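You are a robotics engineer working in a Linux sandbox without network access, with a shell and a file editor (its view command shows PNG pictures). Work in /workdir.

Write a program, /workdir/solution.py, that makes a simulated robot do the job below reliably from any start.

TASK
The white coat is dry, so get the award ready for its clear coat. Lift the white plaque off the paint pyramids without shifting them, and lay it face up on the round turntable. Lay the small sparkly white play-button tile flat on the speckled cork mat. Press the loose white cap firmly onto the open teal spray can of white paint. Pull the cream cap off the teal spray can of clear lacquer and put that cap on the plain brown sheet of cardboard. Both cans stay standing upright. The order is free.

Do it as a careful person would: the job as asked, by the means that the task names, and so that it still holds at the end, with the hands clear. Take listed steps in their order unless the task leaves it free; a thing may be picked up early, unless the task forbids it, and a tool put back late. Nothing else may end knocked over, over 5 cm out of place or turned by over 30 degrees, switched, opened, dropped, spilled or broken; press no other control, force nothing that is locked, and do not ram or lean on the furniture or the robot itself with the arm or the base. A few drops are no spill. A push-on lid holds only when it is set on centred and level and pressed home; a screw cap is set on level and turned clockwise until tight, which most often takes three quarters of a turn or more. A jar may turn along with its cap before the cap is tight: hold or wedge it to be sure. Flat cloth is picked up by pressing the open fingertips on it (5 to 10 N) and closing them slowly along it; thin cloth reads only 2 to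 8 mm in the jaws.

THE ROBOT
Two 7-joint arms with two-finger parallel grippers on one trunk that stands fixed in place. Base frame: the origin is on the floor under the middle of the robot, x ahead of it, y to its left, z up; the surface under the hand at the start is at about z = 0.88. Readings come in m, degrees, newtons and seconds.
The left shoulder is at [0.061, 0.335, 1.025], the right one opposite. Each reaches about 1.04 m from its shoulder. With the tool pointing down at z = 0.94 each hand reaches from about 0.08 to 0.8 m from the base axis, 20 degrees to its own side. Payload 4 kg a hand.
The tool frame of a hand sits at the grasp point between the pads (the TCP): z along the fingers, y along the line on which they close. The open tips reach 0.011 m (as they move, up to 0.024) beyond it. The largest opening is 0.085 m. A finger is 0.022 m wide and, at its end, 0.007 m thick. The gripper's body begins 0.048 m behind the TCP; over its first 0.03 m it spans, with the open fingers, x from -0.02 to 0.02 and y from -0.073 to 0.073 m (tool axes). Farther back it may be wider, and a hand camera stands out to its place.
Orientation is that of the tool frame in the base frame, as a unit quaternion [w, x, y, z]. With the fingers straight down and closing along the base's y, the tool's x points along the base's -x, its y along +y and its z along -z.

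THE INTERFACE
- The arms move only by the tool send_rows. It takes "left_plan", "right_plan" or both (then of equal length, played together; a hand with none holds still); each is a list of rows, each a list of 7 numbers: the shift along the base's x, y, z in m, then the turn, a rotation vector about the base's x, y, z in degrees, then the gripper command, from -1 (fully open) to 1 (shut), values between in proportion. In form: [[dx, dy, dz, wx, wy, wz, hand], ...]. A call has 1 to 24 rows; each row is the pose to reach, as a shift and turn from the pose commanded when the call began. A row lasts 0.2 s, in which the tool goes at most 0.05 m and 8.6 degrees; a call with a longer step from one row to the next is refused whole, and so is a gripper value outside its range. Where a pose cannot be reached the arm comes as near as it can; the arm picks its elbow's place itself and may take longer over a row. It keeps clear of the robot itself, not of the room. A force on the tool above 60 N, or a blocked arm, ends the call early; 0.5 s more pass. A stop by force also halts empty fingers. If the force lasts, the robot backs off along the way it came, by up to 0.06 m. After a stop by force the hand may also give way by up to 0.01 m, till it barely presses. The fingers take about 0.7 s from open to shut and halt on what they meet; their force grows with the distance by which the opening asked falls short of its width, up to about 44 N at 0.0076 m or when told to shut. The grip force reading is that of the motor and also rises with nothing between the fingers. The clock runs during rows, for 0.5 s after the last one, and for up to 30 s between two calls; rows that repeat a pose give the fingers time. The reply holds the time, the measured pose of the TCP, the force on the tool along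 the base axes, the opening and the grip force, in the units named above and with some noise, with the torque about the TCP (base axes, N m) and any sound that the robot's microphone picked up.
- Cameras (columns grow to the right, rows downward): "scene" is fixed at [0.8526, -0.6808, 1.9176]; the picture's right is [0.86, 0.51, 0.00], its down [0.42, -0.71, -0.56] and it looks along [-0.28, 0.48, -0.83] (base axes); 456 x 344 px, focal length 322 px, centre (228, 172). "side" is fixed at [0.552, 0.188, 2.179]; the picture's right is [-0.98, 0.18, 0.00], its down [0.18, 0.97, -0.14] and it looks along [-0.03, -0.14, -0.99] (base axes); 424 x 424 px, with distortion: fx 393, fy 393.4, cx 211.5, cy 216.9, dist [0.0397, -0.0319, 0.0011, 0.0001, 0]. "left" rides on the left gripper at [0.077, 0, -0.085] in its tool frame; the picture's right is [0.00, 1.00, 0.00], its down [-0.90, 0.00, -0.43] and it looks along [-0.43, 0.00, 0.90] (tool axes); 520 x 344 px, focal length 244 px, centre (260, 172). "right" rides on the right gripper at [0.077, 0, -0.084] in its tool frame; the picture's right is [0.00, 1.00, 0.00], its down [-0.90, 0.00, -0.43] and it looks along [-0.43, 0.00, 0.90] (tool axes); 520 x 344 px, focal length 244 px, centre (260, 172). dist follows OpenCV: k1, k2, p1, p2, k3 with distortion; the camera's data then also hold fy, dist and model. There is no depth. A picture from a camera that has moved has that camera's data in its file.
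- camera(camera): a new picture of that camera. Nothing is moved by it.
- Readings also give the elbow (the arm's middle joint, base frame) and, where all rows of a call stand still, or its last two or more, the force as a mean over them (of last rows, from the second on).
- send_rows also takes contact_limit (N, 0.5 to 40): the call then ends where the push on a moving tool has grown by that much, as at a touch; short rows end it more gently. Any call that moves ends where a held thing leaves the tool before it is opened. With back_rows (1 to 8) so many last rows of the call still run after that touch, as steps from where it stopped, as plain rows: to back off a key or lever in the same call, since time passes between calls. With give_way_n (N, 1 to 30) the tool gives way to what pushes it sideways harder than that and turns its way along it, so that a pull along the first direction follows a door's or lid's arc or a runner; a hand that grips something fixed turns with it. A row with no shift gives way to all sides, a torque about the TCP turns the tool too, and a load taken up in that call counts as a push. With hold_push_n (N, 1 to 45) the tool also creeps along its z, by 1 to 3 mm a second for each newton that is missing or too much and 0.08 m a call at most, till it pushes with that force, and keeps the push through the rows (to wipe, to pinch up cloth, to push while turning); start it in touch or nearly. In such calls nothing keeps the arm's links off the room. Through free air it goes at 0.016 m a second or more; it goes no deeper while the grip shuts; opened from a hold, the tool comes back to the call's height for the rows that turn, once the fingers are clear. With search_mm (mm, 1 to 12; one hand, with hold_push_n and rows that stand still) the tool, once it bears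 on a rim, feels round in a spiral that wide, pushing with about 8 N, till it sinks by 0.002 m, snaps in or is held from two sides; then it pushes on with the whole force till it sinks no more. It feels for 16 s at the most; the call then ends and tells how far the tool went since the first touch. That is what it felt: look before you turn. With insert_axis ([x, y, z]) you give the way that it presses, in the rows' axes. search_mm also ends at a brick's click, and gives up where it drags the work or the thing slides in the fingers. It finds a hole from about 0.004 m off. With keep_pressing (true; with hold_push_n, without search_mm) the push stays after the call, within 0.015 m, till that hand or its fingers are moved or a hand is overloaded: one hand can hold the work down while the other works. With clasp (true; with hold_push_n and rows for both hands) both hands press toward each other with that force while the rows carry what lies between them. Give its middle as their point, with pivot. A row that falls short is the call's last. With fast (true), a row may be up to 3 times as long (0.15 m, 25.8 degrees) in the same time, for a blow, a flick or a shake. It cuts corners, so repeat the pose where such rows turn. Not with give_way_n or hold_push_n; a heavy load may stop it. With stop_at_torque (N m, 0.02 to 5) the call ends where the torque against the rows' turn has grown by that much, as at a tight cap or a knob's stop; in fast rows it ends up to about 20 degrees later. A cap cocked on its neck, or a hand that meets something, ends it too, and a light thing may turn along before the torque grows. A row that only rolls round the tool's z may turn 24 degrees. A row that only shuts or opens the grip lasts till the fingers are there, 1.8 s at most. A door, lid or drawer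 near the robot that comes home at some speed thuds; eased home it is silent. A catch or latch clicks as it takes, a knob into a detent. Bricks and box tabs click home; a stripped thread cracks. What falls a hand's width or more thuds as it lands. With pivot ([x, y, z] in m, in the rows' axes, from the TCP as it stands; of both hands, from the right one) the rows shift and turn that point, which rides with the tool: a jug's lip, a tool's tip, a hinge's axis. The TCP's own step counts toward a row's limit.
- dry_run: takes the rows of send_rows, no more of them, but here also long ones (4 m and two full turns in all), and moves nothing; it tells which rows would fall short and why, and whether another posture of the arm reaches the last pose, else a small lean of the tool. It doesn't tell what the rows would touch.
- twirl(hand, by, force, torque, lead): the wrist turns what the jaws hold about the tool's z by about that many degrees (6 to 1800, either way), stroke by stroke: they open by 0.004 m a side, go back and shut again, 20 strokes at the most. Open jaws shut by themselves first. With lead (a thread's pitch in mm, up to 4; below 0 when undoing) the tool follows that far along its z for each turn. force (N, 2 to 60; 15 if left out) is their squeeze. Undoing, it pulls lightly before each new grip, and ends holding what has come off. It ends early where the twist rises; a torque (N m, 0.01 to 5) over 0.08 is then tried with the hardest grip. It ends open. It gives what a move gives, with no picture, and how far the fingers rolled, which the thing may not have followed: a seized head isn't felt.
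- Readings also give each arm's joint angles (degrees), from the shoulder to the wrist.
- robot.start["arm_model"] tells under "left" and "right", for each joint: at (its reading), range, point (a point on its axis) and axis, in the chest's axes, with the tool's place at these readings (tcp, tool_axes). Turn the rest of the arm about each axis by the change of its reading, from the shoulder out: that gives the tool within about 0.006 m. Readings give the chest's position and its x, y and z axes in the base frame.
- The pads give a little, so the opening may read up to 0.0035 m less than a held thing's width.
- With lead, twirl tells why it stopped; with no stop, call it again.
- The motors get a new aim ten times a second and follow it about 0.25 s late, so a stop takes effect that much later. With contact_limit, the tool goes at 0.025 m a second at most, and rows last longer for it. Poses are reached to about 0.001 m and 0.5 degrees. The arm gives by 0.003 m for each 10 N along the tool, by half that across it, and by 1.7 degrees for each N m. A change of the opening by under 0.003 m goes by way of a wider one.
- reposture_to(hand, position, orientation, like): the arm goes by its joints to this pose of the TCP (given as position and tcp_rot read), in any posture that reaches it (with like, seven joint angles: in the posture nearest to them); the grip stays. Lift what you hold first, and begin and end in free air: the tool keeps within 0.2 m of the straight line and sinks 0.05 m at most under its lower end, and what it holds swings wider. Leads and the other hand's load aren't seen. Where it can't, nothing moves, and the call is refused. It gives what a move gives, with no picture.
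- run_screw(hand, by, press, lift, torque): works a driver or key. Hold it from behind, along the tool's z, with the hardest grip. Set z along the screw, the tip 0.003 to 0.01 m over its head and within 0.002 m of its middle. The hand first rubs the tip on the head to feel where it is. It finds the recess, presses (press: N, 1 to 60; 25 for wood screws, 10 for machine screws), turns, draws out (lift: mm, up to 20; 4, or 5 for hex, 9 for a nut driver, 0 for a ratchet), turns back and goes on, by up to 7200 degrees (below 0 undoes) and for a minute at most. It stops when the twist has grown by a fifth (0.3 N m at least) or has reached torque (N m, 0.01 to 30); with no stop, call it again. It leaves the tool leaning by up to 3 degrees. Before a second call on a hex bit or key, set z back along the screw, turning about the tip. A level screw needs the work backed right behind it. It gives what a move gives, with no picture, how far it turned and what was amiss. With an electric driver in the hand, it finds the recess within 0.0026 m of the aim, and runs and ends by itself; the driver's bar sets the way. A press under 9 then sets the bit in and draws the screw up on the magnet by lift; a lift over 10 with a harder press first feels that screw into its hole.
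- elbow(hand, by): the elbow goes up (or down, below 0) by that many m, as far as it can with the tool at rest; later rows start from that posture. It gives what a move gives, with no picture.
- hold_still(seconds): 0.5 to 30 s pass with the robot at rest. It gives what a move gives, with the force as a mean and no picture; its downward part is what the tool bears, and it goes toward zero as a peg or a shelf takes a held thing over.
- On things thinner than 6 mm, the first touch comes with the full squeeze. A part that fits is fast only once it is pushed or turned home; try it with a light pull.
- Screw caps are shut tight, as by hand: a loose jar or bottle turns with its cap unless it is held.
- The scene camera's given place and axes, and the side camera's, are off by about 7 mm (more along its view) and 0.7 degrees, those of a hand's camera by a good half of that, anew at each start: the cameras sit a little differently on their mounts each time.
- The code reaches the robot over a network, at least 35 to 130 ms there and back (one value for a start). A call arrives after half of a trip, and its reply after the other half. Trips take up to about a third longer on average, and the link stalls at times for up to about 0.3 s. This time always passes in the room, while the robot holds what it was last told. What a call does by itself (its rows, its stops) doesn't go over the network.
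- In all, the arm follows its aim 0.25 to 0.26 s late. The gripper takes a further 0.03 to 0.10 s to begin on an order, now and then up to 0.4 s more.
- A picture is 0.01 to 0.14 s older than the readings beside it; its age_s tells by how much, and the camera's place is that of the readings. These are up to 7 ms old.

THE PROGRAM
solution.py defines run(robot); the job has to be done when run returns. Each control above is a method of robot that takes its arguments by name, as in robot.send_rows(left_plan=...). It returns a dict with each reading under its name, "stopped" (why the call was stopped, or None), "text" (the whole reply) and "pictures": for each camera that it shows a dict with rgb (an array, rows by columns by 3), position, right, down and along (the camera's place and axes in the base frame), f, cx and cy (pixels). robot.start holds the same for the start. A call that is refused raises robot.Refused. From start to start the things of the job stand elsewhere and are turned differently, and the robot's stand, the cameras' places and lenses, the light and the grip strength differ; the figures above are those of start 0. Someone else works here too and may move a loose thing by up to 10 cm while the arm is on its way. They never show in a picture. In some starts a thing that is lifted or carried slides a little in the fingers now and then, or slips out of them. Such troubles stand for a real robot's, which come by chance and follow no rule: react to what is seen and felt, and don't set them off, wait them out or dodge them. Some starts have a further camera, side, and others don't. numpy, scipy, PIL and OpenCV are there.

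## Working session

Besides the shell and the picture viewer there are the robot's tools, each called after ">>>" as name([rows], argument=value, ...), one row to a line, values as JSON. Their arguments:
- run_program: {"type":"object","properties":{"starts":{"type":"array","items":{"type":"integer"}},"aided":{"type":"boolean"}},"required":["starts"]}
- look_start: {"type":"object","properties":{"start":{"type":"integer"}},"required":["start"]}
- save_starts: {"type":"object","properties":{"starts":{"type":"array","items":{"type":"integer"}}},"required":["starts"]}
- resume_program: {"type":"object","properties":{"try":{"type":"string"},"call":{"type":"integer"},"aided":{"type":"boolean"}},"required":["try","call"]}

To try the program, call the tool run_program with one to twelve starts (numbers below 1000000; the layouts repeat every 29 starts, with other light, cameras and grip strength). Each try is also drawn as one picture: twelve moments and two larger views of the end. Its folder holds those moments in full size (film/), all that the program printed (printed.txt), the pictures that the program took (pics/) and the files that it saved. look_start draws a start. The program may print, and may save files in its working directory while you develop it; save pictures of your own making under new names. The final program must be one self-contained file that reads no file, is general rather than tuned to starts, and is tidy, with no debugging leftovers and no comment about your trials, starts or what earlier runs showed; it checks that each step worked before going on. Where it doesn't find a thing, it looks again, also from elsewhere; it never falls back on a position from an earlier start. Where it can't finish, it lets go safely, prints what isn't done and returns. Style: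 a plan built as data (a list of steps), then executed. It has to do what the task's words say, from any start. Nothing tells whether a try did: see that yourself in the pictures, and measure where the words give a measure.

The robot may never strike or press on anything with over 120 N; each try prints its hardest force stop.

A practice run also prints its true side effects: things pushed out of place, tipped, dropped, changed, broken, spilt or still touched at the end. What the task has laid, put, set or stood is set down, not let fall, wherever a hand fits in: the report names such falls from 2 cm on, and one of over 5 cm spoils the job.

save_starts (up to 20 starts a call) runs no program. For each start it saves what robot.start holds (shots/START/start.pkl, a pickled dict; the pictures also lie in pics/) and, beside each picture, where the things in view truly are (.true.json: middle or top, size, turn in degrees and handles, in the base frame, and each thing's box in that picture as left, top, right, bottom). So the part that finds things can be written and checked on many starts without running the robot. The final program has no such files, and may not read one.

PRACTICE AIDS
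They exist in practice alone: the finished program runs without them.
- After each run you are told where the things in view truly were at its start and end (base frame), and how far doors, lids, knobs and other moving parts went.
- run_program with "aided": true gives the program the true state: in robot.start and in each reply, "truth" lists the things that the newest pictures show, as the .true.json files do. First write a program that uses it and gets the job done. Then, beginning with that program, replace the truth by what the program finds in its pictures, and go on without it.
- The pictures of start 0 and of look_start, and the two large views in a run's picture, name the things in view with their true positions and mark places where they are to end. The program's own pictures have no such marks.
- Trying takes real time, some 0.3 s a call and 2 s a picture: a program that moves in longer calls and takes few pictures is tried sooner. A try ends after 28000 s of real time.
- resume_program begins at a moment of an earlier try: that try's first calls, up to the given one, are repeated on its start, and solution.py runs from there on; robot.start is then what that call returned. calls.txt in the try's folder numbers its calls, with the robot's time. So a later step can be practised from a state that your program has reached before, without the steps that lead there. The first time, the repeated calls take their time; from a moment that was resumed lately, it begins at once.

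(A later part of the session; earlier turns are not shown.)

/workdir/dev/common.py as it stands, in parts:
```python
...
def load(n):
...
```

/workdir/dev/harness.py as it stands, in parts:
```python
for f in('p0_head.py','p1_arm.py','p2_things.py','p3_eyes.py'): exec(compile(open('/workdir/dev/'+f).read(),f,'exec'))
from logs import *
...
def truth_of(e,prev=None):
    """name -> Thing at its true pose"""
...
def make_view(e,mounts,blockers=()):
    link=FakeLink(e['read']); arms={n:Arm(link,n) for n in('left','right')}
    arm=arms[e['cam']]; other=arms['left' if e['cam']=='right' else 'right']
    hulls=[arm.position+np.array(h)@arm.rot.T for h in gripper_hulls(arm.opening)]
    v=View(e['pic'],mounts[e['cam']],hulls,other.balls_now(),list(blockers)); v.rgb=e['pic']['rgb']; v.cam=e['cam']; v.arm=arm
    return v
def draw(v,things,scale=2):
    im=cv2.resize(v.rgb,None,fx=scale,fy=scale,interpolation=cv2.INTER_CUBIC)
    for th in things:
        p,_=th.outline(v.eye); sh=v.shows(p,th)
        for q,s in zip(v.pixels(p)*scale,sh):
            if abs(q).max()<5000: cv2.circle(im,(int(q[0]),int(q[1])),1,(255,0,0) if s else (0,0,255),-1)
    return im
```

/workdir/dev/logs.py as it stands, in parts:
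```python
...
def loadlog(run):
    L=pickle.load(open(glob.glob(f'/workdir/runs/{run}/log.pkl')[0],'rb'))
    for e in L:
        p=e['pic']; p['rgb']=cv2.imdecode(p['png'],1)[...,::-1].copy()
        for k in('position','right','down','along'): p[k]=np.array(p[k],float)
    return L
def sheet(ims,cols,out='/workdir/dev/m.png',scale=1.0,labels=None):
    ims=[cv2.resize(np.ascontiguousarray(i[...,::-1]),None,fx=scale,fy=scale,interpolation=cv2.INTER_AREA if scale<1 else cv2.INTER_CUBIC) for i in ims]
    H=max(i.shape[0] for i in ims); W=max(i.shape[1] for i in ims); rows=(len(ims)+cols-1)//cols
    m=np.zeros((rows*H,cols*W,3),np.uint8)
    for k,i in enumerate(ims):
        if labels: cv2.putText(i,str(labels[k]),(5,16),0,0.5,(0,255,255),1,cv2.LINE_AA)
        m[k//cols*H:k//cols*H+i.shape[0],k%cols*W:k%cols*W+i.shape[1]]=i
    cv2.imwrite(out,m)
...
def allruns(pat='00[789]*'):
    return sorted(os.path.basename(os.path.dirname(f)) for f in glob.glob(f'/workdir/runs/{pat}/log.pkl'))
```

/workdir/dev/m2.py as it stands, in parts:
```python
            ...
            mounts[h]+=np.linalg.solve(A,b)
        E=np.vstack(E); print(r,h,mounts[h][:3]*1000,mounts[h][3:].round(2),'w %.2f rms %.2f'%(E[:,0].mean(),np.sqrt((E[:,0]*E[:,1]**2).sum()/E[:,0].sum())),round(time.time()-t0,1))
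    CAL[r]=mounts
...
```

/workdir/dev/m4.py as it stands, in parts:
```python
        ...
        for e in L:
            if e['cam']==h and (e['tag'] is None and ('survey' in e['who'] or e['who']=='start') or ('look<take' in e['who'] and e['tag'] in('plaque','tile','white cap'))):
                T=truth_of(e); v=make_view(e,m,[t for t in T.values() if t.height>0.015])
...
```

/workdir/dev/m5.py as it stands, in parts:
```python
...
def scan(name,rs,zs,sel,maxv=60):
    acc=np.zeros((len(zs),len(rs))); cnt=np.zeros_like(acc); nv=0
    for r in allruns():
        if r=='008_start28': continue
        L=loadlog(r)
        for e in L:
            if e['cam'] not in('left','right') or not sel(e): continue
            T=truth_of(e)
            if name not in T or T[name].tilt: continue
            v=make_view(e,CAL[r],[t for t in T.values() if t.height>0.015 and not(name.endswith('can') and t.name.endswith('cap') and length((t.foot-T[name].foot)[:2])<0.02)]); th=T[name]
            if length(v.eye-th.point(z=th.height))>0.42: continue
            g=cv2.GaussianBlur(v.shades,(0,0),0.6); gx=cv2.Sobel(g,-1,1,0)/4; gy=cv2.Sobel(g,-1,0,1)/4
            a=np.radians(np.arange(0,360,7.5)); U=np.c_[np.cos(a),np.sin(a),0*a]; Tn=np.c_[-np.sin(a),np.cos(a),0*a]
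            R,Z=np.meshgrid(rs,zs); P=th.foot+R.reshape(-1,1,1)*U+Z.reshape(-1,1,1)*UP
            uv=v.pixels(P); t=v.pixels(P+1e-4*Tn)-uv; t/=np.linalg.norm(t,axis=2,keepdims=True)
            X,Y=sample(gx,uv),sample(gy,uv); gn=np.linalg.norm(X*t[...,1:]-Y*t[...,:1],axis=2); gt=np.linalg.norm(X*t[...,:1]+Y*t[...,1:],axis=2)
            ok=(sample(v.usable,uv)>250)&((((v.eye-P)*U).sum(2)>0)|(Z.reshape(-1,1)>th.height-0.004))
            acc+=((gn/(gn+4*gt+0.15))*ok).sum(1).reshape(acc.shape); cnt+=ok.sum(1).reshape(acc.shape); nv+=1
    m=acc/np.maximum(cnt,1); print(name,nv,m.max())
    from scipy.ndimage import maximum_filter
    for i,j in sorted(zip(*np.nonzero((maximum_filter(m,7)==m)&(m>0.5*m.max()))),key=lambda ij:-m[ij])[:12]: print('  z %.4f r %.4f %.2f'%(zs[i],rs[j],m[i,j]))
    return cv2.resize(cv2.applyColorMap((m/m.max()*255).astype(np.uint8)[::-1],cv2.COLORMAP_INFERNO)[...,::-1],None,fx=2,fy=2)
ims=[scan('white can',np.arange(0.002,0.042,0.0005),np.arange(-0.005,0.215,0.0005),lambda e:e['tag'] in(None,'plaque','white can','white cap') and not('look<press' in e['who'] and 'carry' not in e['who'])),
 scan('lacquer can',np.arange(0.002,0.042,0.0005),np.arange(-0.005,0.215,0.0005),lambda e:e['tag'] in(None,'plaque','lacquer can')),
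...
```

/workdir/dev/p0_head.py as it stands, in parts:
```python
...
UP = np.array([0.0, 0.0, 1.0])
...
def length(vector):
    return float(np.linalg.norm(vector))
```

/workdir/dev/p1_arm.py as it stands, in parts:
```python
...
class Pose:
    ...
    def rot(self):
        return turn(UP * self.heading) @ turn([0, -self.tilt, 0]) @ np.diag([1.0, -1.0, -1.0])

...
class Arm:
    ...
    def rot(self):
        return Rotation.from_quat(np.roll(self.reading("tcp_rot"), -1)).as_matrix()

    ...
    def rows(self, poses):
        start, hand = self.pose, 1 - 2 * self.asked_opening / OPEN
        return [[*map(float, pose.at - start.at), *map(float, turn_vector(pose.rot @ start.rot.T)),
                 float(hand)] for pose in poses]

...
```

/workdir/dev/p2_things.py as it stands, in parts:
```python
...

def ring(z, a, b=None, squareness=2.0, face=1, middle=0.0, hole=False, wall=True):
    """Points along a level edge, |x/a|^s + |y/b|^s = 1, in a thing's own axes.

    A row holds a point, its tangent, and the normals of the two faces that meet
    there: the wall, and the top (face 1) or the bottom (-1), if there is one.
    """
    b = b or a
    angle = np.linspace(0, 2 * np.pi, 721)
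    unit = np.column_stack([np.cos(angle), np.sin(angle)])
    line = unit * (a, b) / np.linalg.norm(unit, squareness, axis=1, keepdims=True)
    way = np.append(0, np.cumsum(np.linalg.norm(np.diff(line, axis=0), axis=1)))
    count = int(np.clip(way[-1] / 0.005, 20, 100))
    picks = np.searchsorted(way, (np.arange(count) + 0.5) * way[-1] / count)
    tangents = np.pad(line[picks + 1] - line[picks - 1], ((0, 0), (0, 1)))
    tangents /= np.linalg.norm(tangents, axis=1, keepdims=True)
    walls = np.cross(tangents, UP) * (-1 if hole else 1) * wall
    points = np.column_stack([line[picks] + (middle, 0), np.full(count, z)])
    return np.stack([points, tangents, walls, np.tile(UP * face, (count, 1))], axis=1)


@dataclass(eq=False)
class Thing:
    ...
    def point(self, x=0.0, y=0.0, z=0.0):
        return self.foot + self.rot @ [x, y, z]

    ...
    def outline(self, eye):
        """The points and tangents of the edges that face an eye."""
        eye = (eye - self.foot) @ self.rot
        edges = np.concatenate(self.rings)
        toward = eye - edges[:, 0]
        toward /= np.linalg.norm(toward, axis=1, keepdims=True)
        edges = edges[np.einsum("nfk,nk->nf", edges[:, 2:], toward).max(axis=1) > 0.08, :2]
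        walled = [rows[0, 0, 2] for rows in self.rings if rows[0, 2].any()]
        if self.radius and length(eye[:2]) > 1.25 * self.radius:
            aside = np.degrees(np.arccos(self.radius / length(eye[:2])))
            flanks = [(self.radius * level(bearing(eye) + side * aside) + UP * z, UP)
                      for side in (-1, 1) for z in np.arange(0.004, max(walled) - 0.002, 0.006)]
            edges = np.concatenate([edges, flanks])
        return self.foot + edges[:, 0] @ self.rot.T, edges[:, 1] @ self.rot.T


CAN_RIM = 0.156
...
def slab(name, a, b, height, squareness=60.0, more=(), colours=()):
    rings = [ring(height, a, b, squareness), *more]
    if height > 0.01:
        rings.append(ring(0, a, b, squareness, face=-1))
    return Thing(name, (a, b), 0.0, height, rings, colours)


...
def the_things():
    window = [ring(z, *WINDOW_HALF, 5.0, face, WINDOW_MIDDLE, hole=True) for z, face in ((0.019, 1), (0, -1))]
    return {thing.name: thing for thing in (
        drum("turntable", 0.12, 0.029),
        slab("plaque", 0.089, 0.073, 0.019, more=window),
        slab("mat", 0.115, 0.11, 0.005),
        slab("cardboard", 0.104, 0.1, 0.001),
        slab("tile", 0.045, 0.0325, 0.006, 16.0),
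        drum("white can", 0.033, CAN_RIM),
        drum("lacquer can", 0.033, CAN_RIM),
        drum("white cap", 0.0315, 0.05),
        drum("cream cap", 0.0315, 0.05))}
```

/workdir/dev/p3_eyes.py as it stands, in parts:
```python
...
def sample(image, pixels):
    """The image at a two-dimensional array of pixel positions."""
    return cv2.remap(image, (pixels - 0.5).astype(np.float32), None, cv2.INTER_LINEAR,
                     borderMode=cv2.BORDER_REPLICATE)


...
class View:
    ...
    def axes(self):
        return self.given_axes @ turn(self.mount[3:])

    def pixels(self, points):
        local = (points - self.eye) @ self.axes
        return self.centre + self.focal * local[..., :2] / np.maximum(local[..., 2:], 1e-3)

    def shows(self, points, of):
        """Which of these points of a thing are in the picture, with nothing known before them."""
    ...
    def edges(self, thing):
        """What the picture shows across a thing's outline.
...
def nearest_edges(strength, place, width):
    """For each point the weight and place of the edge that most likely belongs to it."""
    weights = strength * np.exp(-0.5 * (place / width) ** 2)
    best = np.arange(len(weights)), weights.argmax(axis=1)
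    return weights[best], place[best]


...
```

View /workdir/dev/m.png

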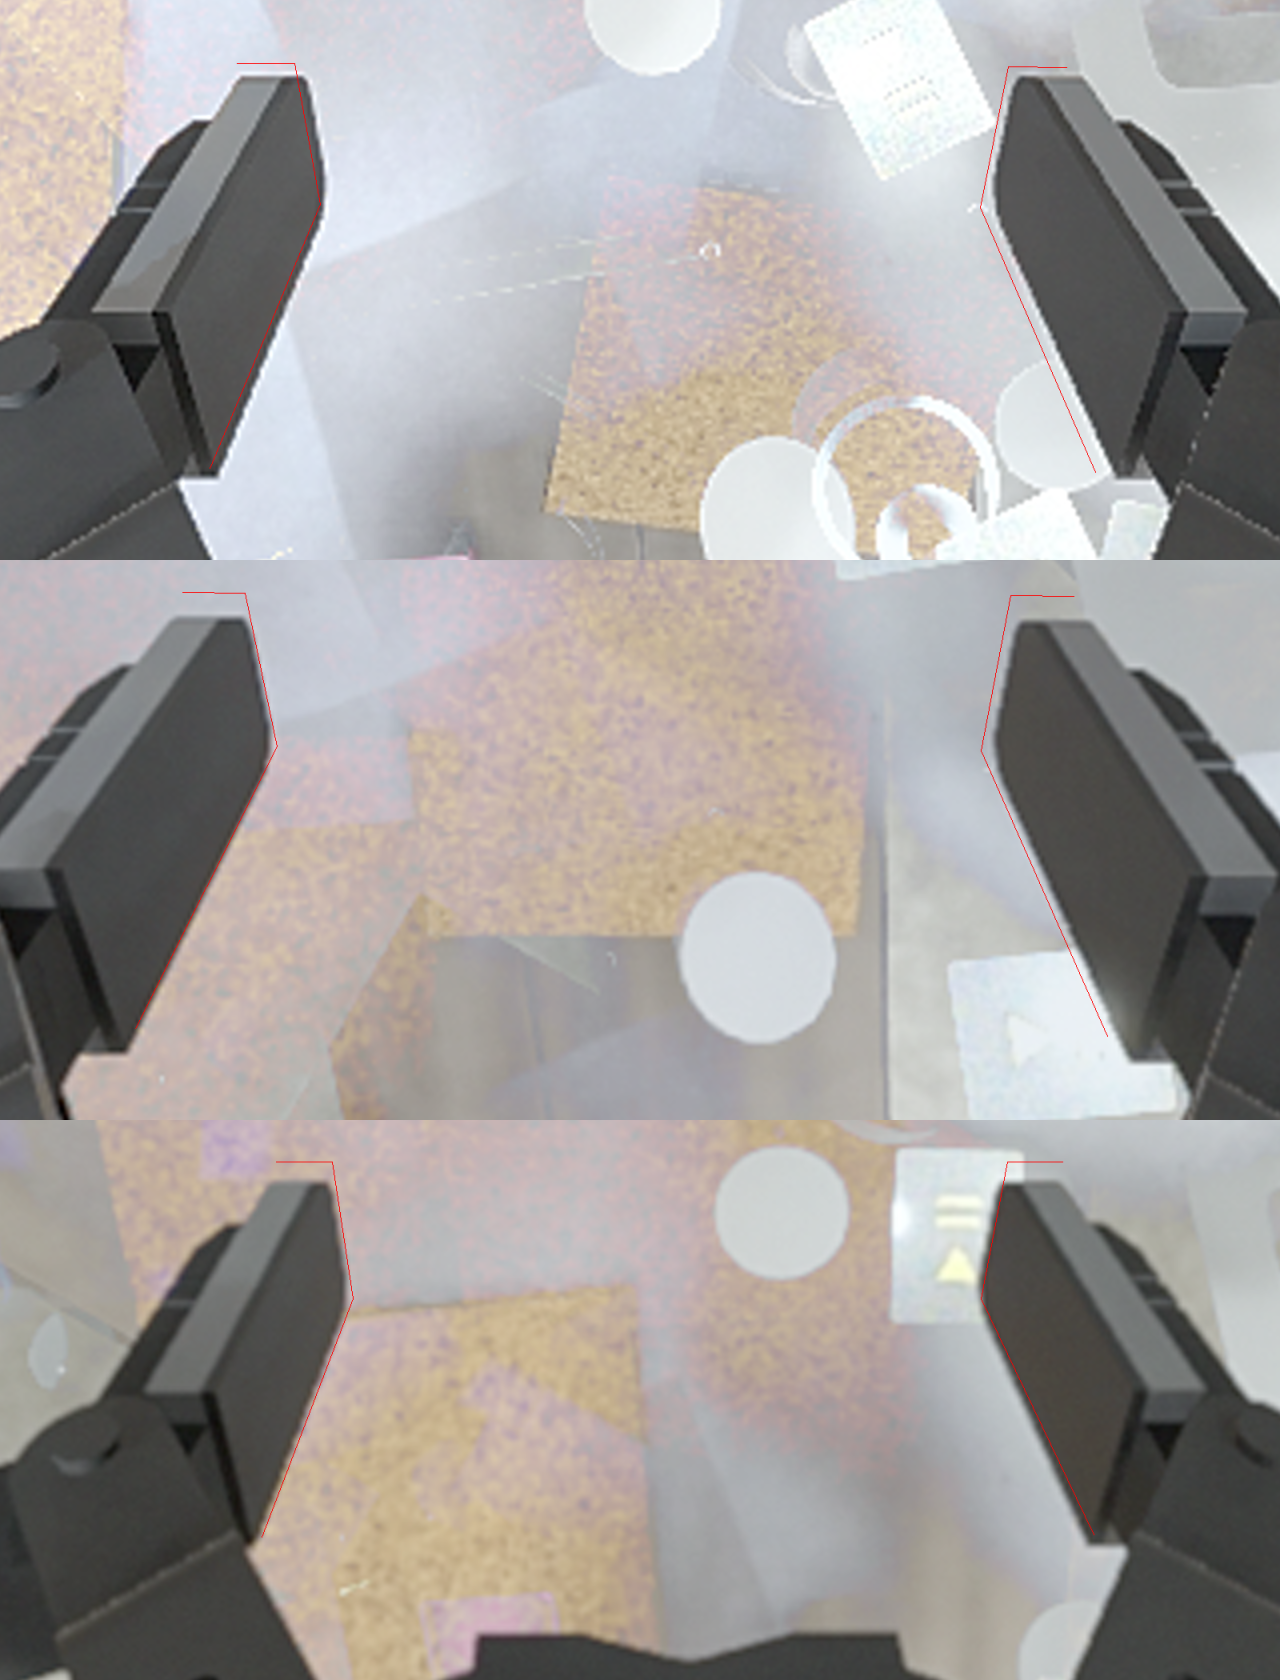

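```bash
cd /workdir/dev; sed -i 's/np.arange(0.002,0.042,0.0005),np.arange(-0.005,0.215,0.0005)/np.arange(0.003,0.039,0.0005),np.arange(-0.004,0.212,0.00075)/g; s/np.arange(0,360,7.5)/np.arange(0,360,15)/' m5.py; time python3 m5.py
```

```text
white can 205 0.5769083446391203
  z 0.1220 r 0.0330 0.58
  z 0.1505 r 0.0325 0.56
  z 0.0050 r 0.0330 0.47
  z 0.1572 r 0.0315 0.43
  z 0.1970 r 0.0075 0.43
  z 0.1520 r 0.0270 0.39
  z 0.1445 r 0.0255 0.37
  z 0.1595 r 0.0265 0.35
lacquer can 152 0.5722369984650074
  z 0.1205 r 0.0335 0.57
  z 0.0035 r 0.0330 0.51
  z 0.1520 r 0.0340 0.45
  z 0.2060 r 0.0310 0.44
  z 0.1062 r 0.0315 0.30
  z 0.0222 r 0.0340 0.29
white cap 158 0.500471562899581
  z 0.0505 r 0.0310 0.50
  z 0.0020 r 0.0325 0.45
  z 0.0050 r 0.0330 0.45
turntable 13 0.7673178629944898
  z 0.0240 r 0.1195 0.77
  z -0.0050 r 0.1195 0.72
  z -0.0100 r 0.1195 0.72
  z 0.0275 r 0.1195 0.62
  z -0.0100 r 0.1235 0.44
  z -0.0070 r 0.1245 0.44
  z -0.0035 r 0.1245 0.43
  z 0.0020 r 0.1250 0.42
  z 0.0060 r 0.1250 0.42
  z 0.0095 r 0.1250 0.41
  z 0.0130 r 0.1250 0.41
  z 0.0165 r 0.1250 0.40
real	2m25.432s
user	2m17.639s
sys	0m10.476s
```

View /workdir/dev/m.png

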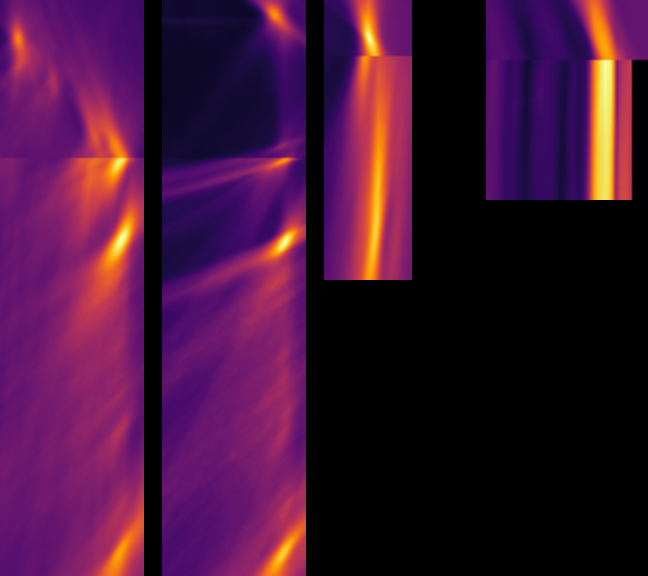

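```bash
cd /workdir/dev; cat > m6.py <<'E'
exec(open('harness.py').read())
CAL=pickle.load(open('cal.pkl','rb'))
ims=[]
def crop(v,th,S=3,W=150,H=150,over=True):
    im=draw(v,[th] if over else [],S); c=(v.pixels(th.point(z=th.height*0.7))*S).astype(int)
    im=np.pad(im,((H*S,H*S),(W*S,W*S),(0,0))); return im[c[1]+H*S//2:c[1]+H*S*3//2,c[0]+W*S//2:c[0]+W*S*3//2]
for r in('007_start0','007_start12','008_start36','008_start3'):
    L=loadlog(r)
    e=[e for e in L if e['tag']=='white can'][0]; T=truth_of(e); ims.append(crop(make_view(e,CAL[r]),T['white can'],over=False))
for r,i,n in(('008_start14',5,'turntable'),('008_start14',11,'cardboard'),('008_start14',10,'mat'),('008_start14',28,'tile'),('008_start14',12,'plaque'),('008_start14',4,'white can'),('008_start14',2,'white can'),('008_start14',9,'lacquer can')):
    L=loadlog(r); e=L[i]; ims.append(crop(make_view(e,CAL[r]),truth_of(e)[n],S=2,W=225,H=225))
sheet(ims,4,out='/workdir/dev/m2.png')
E
python3 m6.py
```

```text
(no output)
```

View /workdir/dev/m2.png

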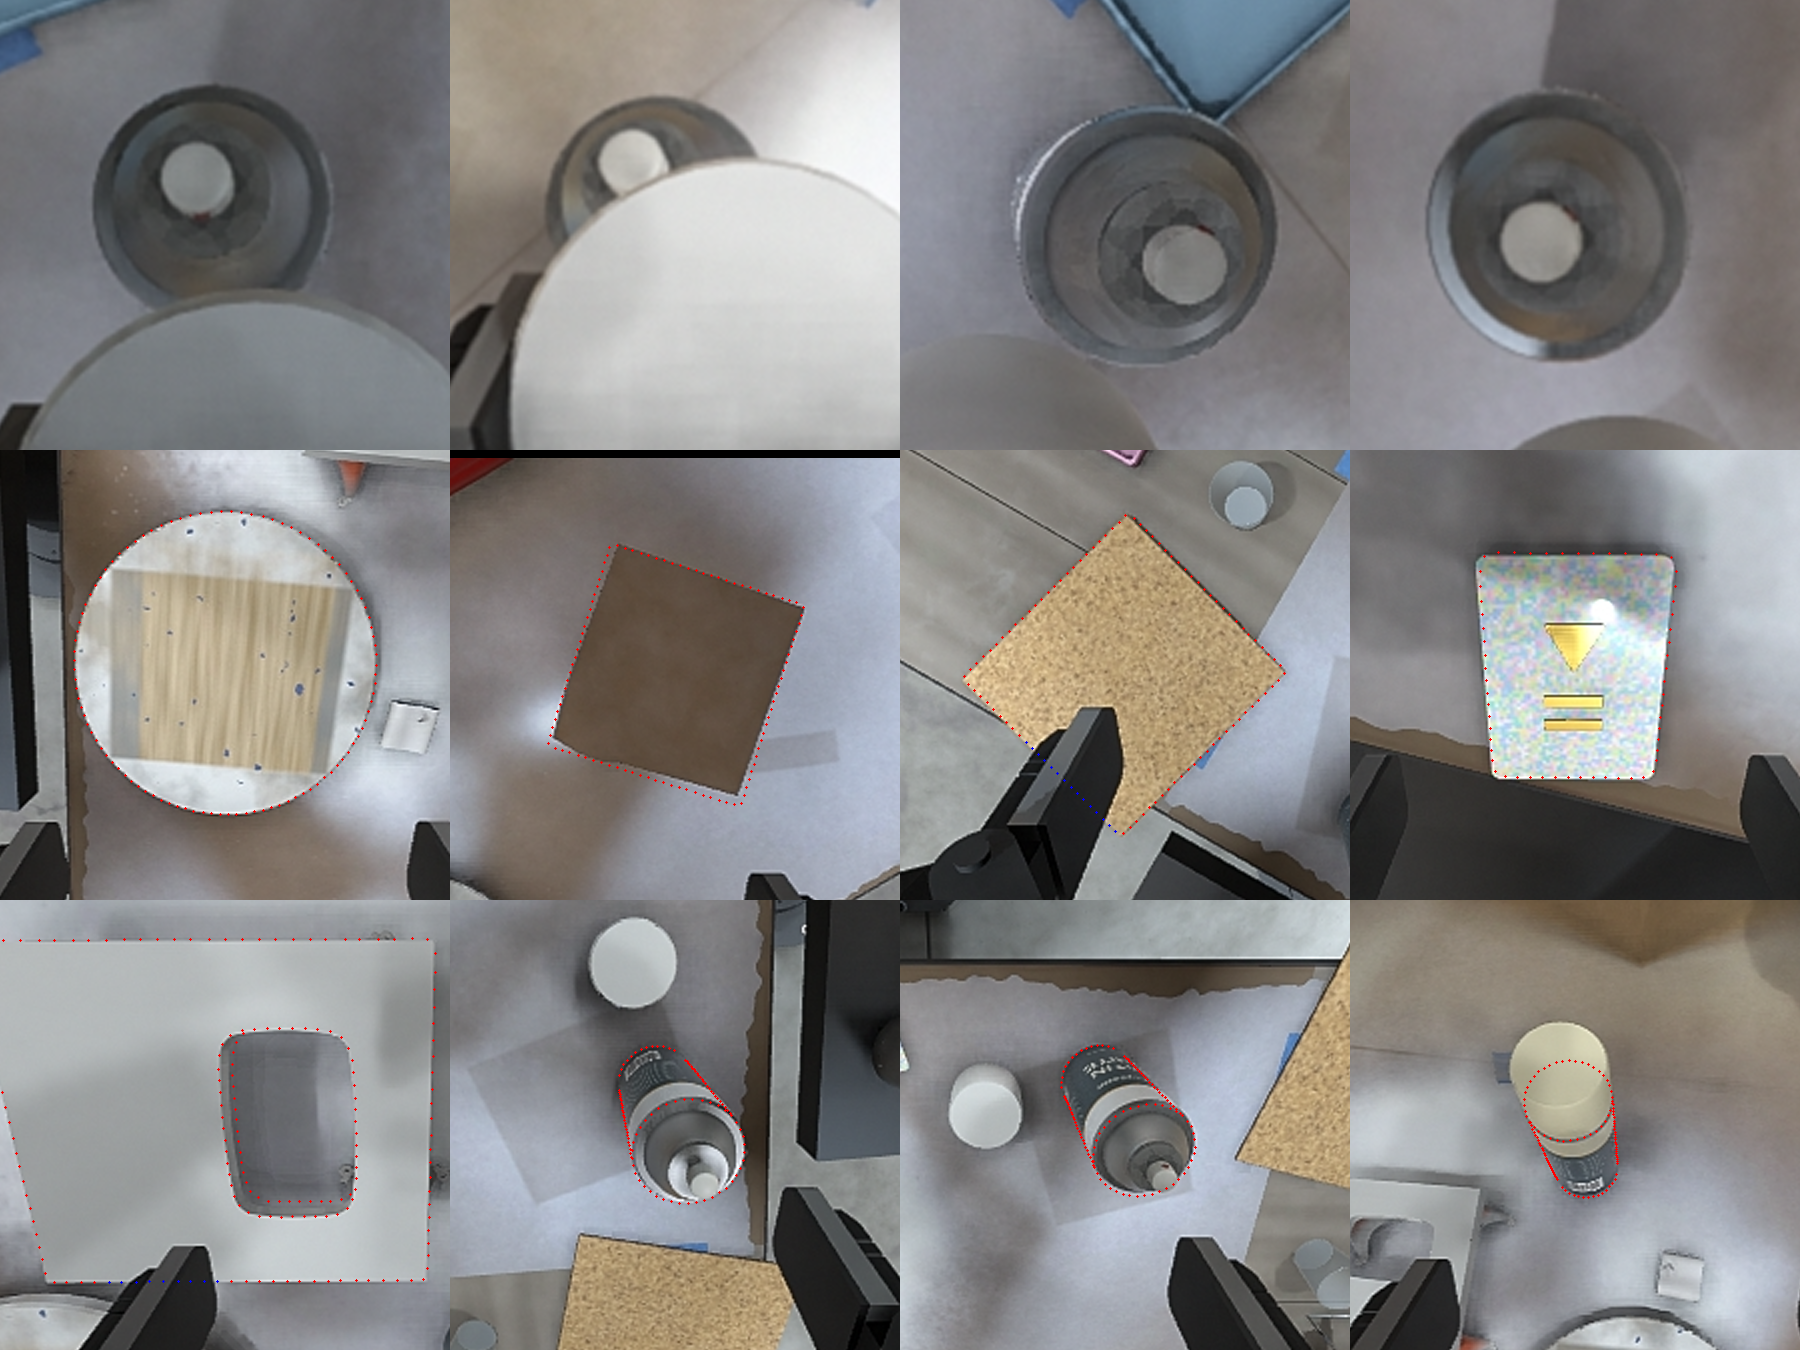

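```bash
cd /workdir/dev; python3 - <<'E'
s=open('p2_things.py').read()
a=s.index('def ring('); b=s.index('@dataclass(eq=False)')
s=s[:a]+'''def ring(z, a, b=None, squareness=2.0, face=90.0, middle=0.0, hole=False):
    """Points along a level edge, |x/a|^s + |y/b|^s = 1, in a thing's own axes.

    A row holds a point, its tangent and the normals of the two faces that meet
    there: the upright wall, and a face whose normal rises by `face` degrees.
    """
    angle = np.linspace(0, 2 * np.pi, 721)
    unit = np.column_stack([np.cos(angle), np.sin(angle)])
    line = unit * (a, b or a) / np.linalg.norm(unit, squareness, axis=1, keepdims=True)
    way = np.append(0, np.cumsum(np.linalg.norm(np.diff(line, axis=0), axis=1)))
    count = int(np.clip(way[-1] / 0.005, 24, 100))
    picks = np.searchsorted(way, (np.arange(count) + 0.5) * way[-1] / count)
    tangents = np.pad(line[picks + 1] - line[picks - 1], ((0, 0), (0, 1)))
    tangents /= np.linalg.norm(tangents, axis=1, keepdims=True)
    walls = np.cross(tangents, UP) * (-1 if hole else 1)
    faces = np.cos(np.radians(face)) * walls + np.sin(np.radians(face)) * UP
    points = np.column_stack([line[picks] + (middle, 0), np.full(count, z)])
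    return np.stack([points, tangents, walls, faces], axis=1)


'''+s[b:]
s=s.replace('''        walled = [rows[0, 0, 2] for rows in self.rings if rows[0, 2].any()]
''','')
s=s.replace("for z in np.arange(0.004, max(walled) - 0.002, 0.006)]","for z in np.arange(0.004, min(self.height, CAN_RIM) - 0.006, 0.005)]")
s=s.replace("face=-1)","face=-90)").replace("((0.019, 1), (0, -1))","((0.019, 90), (0, -90))")
open('p2_things.py','w').write(s)
E
cat > m7.py <<'E'
exec(open('harness.py').read())
CAL=pickle.load(open('cal.pkl','rb'))
SH={
'plaque':([0.089,0.073,0.028,0.040,0.029,5.0,0.019],lambda p:[ring(p[6],p[0],p[1],60),ring(p[6],p[2],p[3],p[5],90,p[4],True)]),
'tile':([0.045,0.0325,0.006],lambda p:[ring(p[2],p[0],p[1],16)]),
'mat':([0.115,0.11,0.005],lambda p:[ring(p[2],p[0],p[1],60)]),
'cardboard':([0.101,0.097],lambda p:[ring(0.001,p[0],p[1],60)]),
'turntable':([0.12,0.029],lambda p:[ring(p[1],p[0])]),
'white cap':([0.031,0.05,0.0315],lambda p:[ring(p[1],p[0]),ring(0,p[2],face=-90)]),
'white can':([0.033,0.001,0.033,0.121,0.0328,0.1515,0.0075,0.198],lambda p:[ring(p[1],p[0],face=-90),ring(p[3],p[2],face=0),ring(p[5],p[4],face=50),ring(p[7],p[6])]),
'lacquer can':([0.033,0.001,0.033,0.121,0.033,0.1505,0.032,0.156,0.031,0.206],lambda p:[ring(p[1],p[0],face=-90),ring(p[3],p[2],face=0),ring(p[5],p[4],face=0),ring(p[7],p[6],face=0),ring(p[9],p[8])]),
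}
VS=[]
for r in allruns()[::1]:
    if r=='008_start28': continue
    for e in loadlog(r):
        if e['cam'] in('left','right') and ('survey' in e['who'] or 'look<take' in e['who'] or 'look<carry' in e['who']):
            T=truth_of(e); v=make_view(e,CAL[r],[t for t in T.values() if t.height>0.015 and not(t.name.endswith('cap') and abs(t.foot[2]-1.036)<0.005)]); v.rgb=None; v.shades=v.shades.astype(np.float16); VS.append((v,T,e['tag']))
for n,(p,f) in SH.items():
    p=np.array(p); sig=np.where(p>1,2.0,0.002)
    for w in(2,1.5,1,1):
        A=np.diag(1/sig**2); b=np.zeros(len(p)); R=[]
        d=np.diag(sig*0.01); base=f(p); alts=[f(p+x) for x in d]
        allp=np.concatenate(base)[:,0]; G=[(np.concatenate(a)[:,0]-allp) if len(np.concatenate(a))==len(allp) else 0*allp for a in alts]
        for v,T,tag in VS:
            if n not in T or T[n].tilt or length(v.eye-T[n].foot)>0.5: continue
            if n=='white can' and 'white cap' in T and abs(T['white cap'].foot[2]-1.036)<0.005: continue
            if n=='lacquer can' and tag in('cream cap','cardboard'): continue
            th=replace(T[n],rings=base); rad=th.radius
            th.outline0=th.outline; pts,tg=replace(th,radius=0).outline(v.eye); th.outline=lambda eye:(pts,tg)
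            keep=v.shades; v.shades=keep.astype(np.float32); J,_,s,pl=v.edges(th); v.shades=keep
            if len(J)<5: continue
            loc=(pts[v.shows(pts,th)]-th.foot)@th.rot; idx=np.linalg.norm(loc[:,None]-allp,axis=2).argmin(1)
            wt,o=nearest_edges(s,pl,w); JJ=np.stack([((g[idx]@th.rot.T)*J[:,:3]).sum(1) for g in G],1)/(sig*0.01)
            A+=JJ.T*wt@JJ; b+=JJ.T@(wt*o); R.append(np.c_[wt,o])
        p=p+np.linalg.solve(A,b)
    R=np.vstack(R); print(n,p.round(4),'w %.2f rms %.2f'%(R[:,0].mean(),np.sqrt((R[:,0]*R[:,1]**2).sum()/R[:,0].sum())),flush=True)
E
time python3 m7.py
```

```text
plaque [0.0888 0.0728 0.0273 0.0397 0.0291 5.0916 0.0196] w 0.69 rms 0.47
tile [0.0451 0.0327 0.0052] w 0.71 rms 0.50
mat [0.1145 0.1099 0.005 ] w 0.60 rms 0.61
cardboard [0.1005 0.0971] w 0.41 rms 0.89
turntable [0.1198 0.0276] w 0.73 rms 0.46
white cap [0.0312 0.0503 0.0322] w 0.63 rms 0.58
white can [0.0322 0.0035 0.0329 0.1205 0.0328 0.1523 0.0074 0.1972] w 0.60 rms 0.63
lacquer can [0.0334 0.0051 0.034  0.1215 0.0335 0.1514 0.033  0.1567 0.0311 0.2056] w 0.57 rms 0.72
real	0m37.877s
user	0m37.484s
sys	0m0.576s
```

```bash
cd /workdir/dev; cat > m8.py <<'E'
exec(open('harness.py').read())
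CAL=pickle.load(open('cal.pkl','rb'))
rng=np.random.default_rng(0)
def disc(z,a,b,x=0): return np.c_[rng.uniform(-a,a,40)+x,rng.uniform(-b,b,40),np.full(40,z)]
SP={'plaque':('plaque',disc(0.019,0.03,0.06,-0.045)),'tile':('tile',disc(0.006,0.04,0.028)),'gold':('tile',disc(0.006,0.02,0.008)),'mat':('mat',disc(0.005,0.1,0.1)),'cardboard':('cardboard',disc(0,0.08,0.08)),'wood':('turntable',disc(0.029,0.05,0.05)),'white cap':('white cap',disc(0.05,0.02,0.02)),
'teal':('white can',np.c_[np.zeros((40,2)),np.linspace(0.02,0.07,40)]),'teal2':('lacquer can',np.c_[np.zeros((40,2)),np.linspace(0.02,0.07,40)]),'cream':('lacquer can',disc(0.206,0.02,0.02))}
S={k:[] for k in SP}; W={}
for r in allruns():
    L=loadlog(r); VS=[]
    for e in L:
        if e['cam'] in('left','right') and ('survey' in e['who'] or e['who']=='start' or 'look<take' in e['who']):
            T=truth_of(e); v=make_view(e,CAL[r],[t for t in T.values() if t.height>0.015 and t.name!='cream cap']); VS.append((v,T,e))
    for v,T,e in VS:
        px=v.shades[v.usable>0][::7]; ch=np.c_[px[:,0]-px[:,1],px[:,2]-px[:,1]]; lum=px.mean(1)
        br=(lum>np.percentile(lum,50))&(lum<5.55); w=np.median(ch[br],0)
        for _ in range(3):
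            k=br&(np.linalg.norm(ch-w,axis=1)<0.08)
            if k.any(): w=ch[k].mean(0)
        v.w=w; v.l=np.percentile(lum,75)
    for h in('left','right'):
        w=np.median([v.w for v,T,e in VS if v.cam==h and e['tag'] is None],0); W[r,h]=w
    for v,T,e in VS:
        for k,(n,P) in SP.items():
            if n not in T: continue
            pts=T[n].foot+P@T[n].rot.T; sh=v.shows(pts,T[n])
            if sh.sum()<25: continue
            px=sample(v.shades,v.pixels(pts[sh])[None])[0]; c=np.median(np.c_[px[:,0]-px[:,1],px[:,2]-px[:,1],px.mean(1)],0)
            S[k].append(np.r_[c,c[:2]-W[r,v.cam],c[2]-v.l])
print(np.array(list(W.values())).round(2).T)
for k,a in S.items():
    a=np.array(a); print('%-10s'%k,len(a),'med',np.median(a,0).round(2),'p5',np.percentile(a,5,0).round(2),'p95',np.percentile(a,95,0).round(2))
E
python3 m8.py
```

```text
[[-0.03  0.01  0.   -0.01 -0.01  0.01  0.04  0.01 -0.03 -0.02 -0.02 -0.02  0.03  0.04 -0.02  0.05  0.01 -0.    0.01  0.01  0.02 -0.   -0.01 -0.01  0.03  0.07 -0.01  0.  ]
 [ 0.02  0.01  0.01  0.02  0.   -0.02 -0.04  0.    0.03  0.02  0.01  0.   -0.   -0.02  0.   -0.01 -0.02 -0.01  0.01  0.01 -0.01 -0.01  0.04  0.05 -0.02 -0.03 -0.01 -0.01]]
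plaque     84 med [-0.01 -0.02  5.29 -0.01 -0.02  0.09] p5 [-0.04 -0.04  5.05 -0.02 -0.03 -0.08] p95 [ 0.04  0.03  5.49 -0.   -0.    0.23]
tile       118 med [-0.02 -0.01  5.34 -0.02 -0.01  0.17] p5 [-0.05 -0.04  5.13 -0.04 -0.03  0.04] p95 [ 0.03  0.03  5.54 -0.    0.02  0.34]
gold       121 med [ 0.03 -0.15  5.27  0.02 -0.14  0.1 ] p5 [-0.03 -0.25  4.92 -0.02 -0.24 -0.16] p95 [ 0.08 -0.01  5.59  0.07 -0.01  0.36]
mat        43 med [ 0.17 -0.29  4.98  0.18 -0.3  -0.1 ] p5 [ 0.13 -0.32  4.87  0.16 -0.32 -0.21] p95 [ 0.21 -0.26  5.26  0.19 -0.27 -0.03]
cardboard  40 med [ 0.19 -0.19  4.55  0.18 -0.19 -0.6 ] p5 [ 0.16 -0.25  4.4   0.16 -0.25 -0.68] p95 [ 0.26 -0.14  4.72  0.2  -0.16 -0.44]
wood       69 med [ 0.09 -0.19  5.1   0.09 -0.19 -0.05] p5 [ 0.06 -0.21  4.88  0.07 -0.2  -0.24] p95 [ 0.14 -0.15  5.26  0.09 -0.16  0.03]
white cap  98 med [-0.   -0.01  5.3  -0.   -0.01  0.17] p5 [-0.04 -0.04  5.15 -0.01 -0.03  0.03] p95 [0.03 0.03 5.49 0.   0.01 0.32]
teal       95 med [-0.1   0.02  4.38 -0.1   0.01 -0.76] p5 [-0.18 -0.05  4.1  -0.2  -0.04 -1.11] p95 [0.03 0.06 5.21 0.02 0.05 0.09]
teal2      115 med [-0.08  0.    4.42 -0.1   0.02 -0.71] p5 [-0.21 -0.18  4.   -0.21 -0.19 -1.1 ] p95 [0.08 0.08 5.34 0.05 0.08 0.19]
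cream      49 med [ 0.02 -0.16  5.29  0.02 -0.16  0.22] p5 [-0.01 -0.18  4.88  0.   -0.18 -0.11] p95 [ 0.08 -0.06  5.49  0.04 -0.12  0.42]
```

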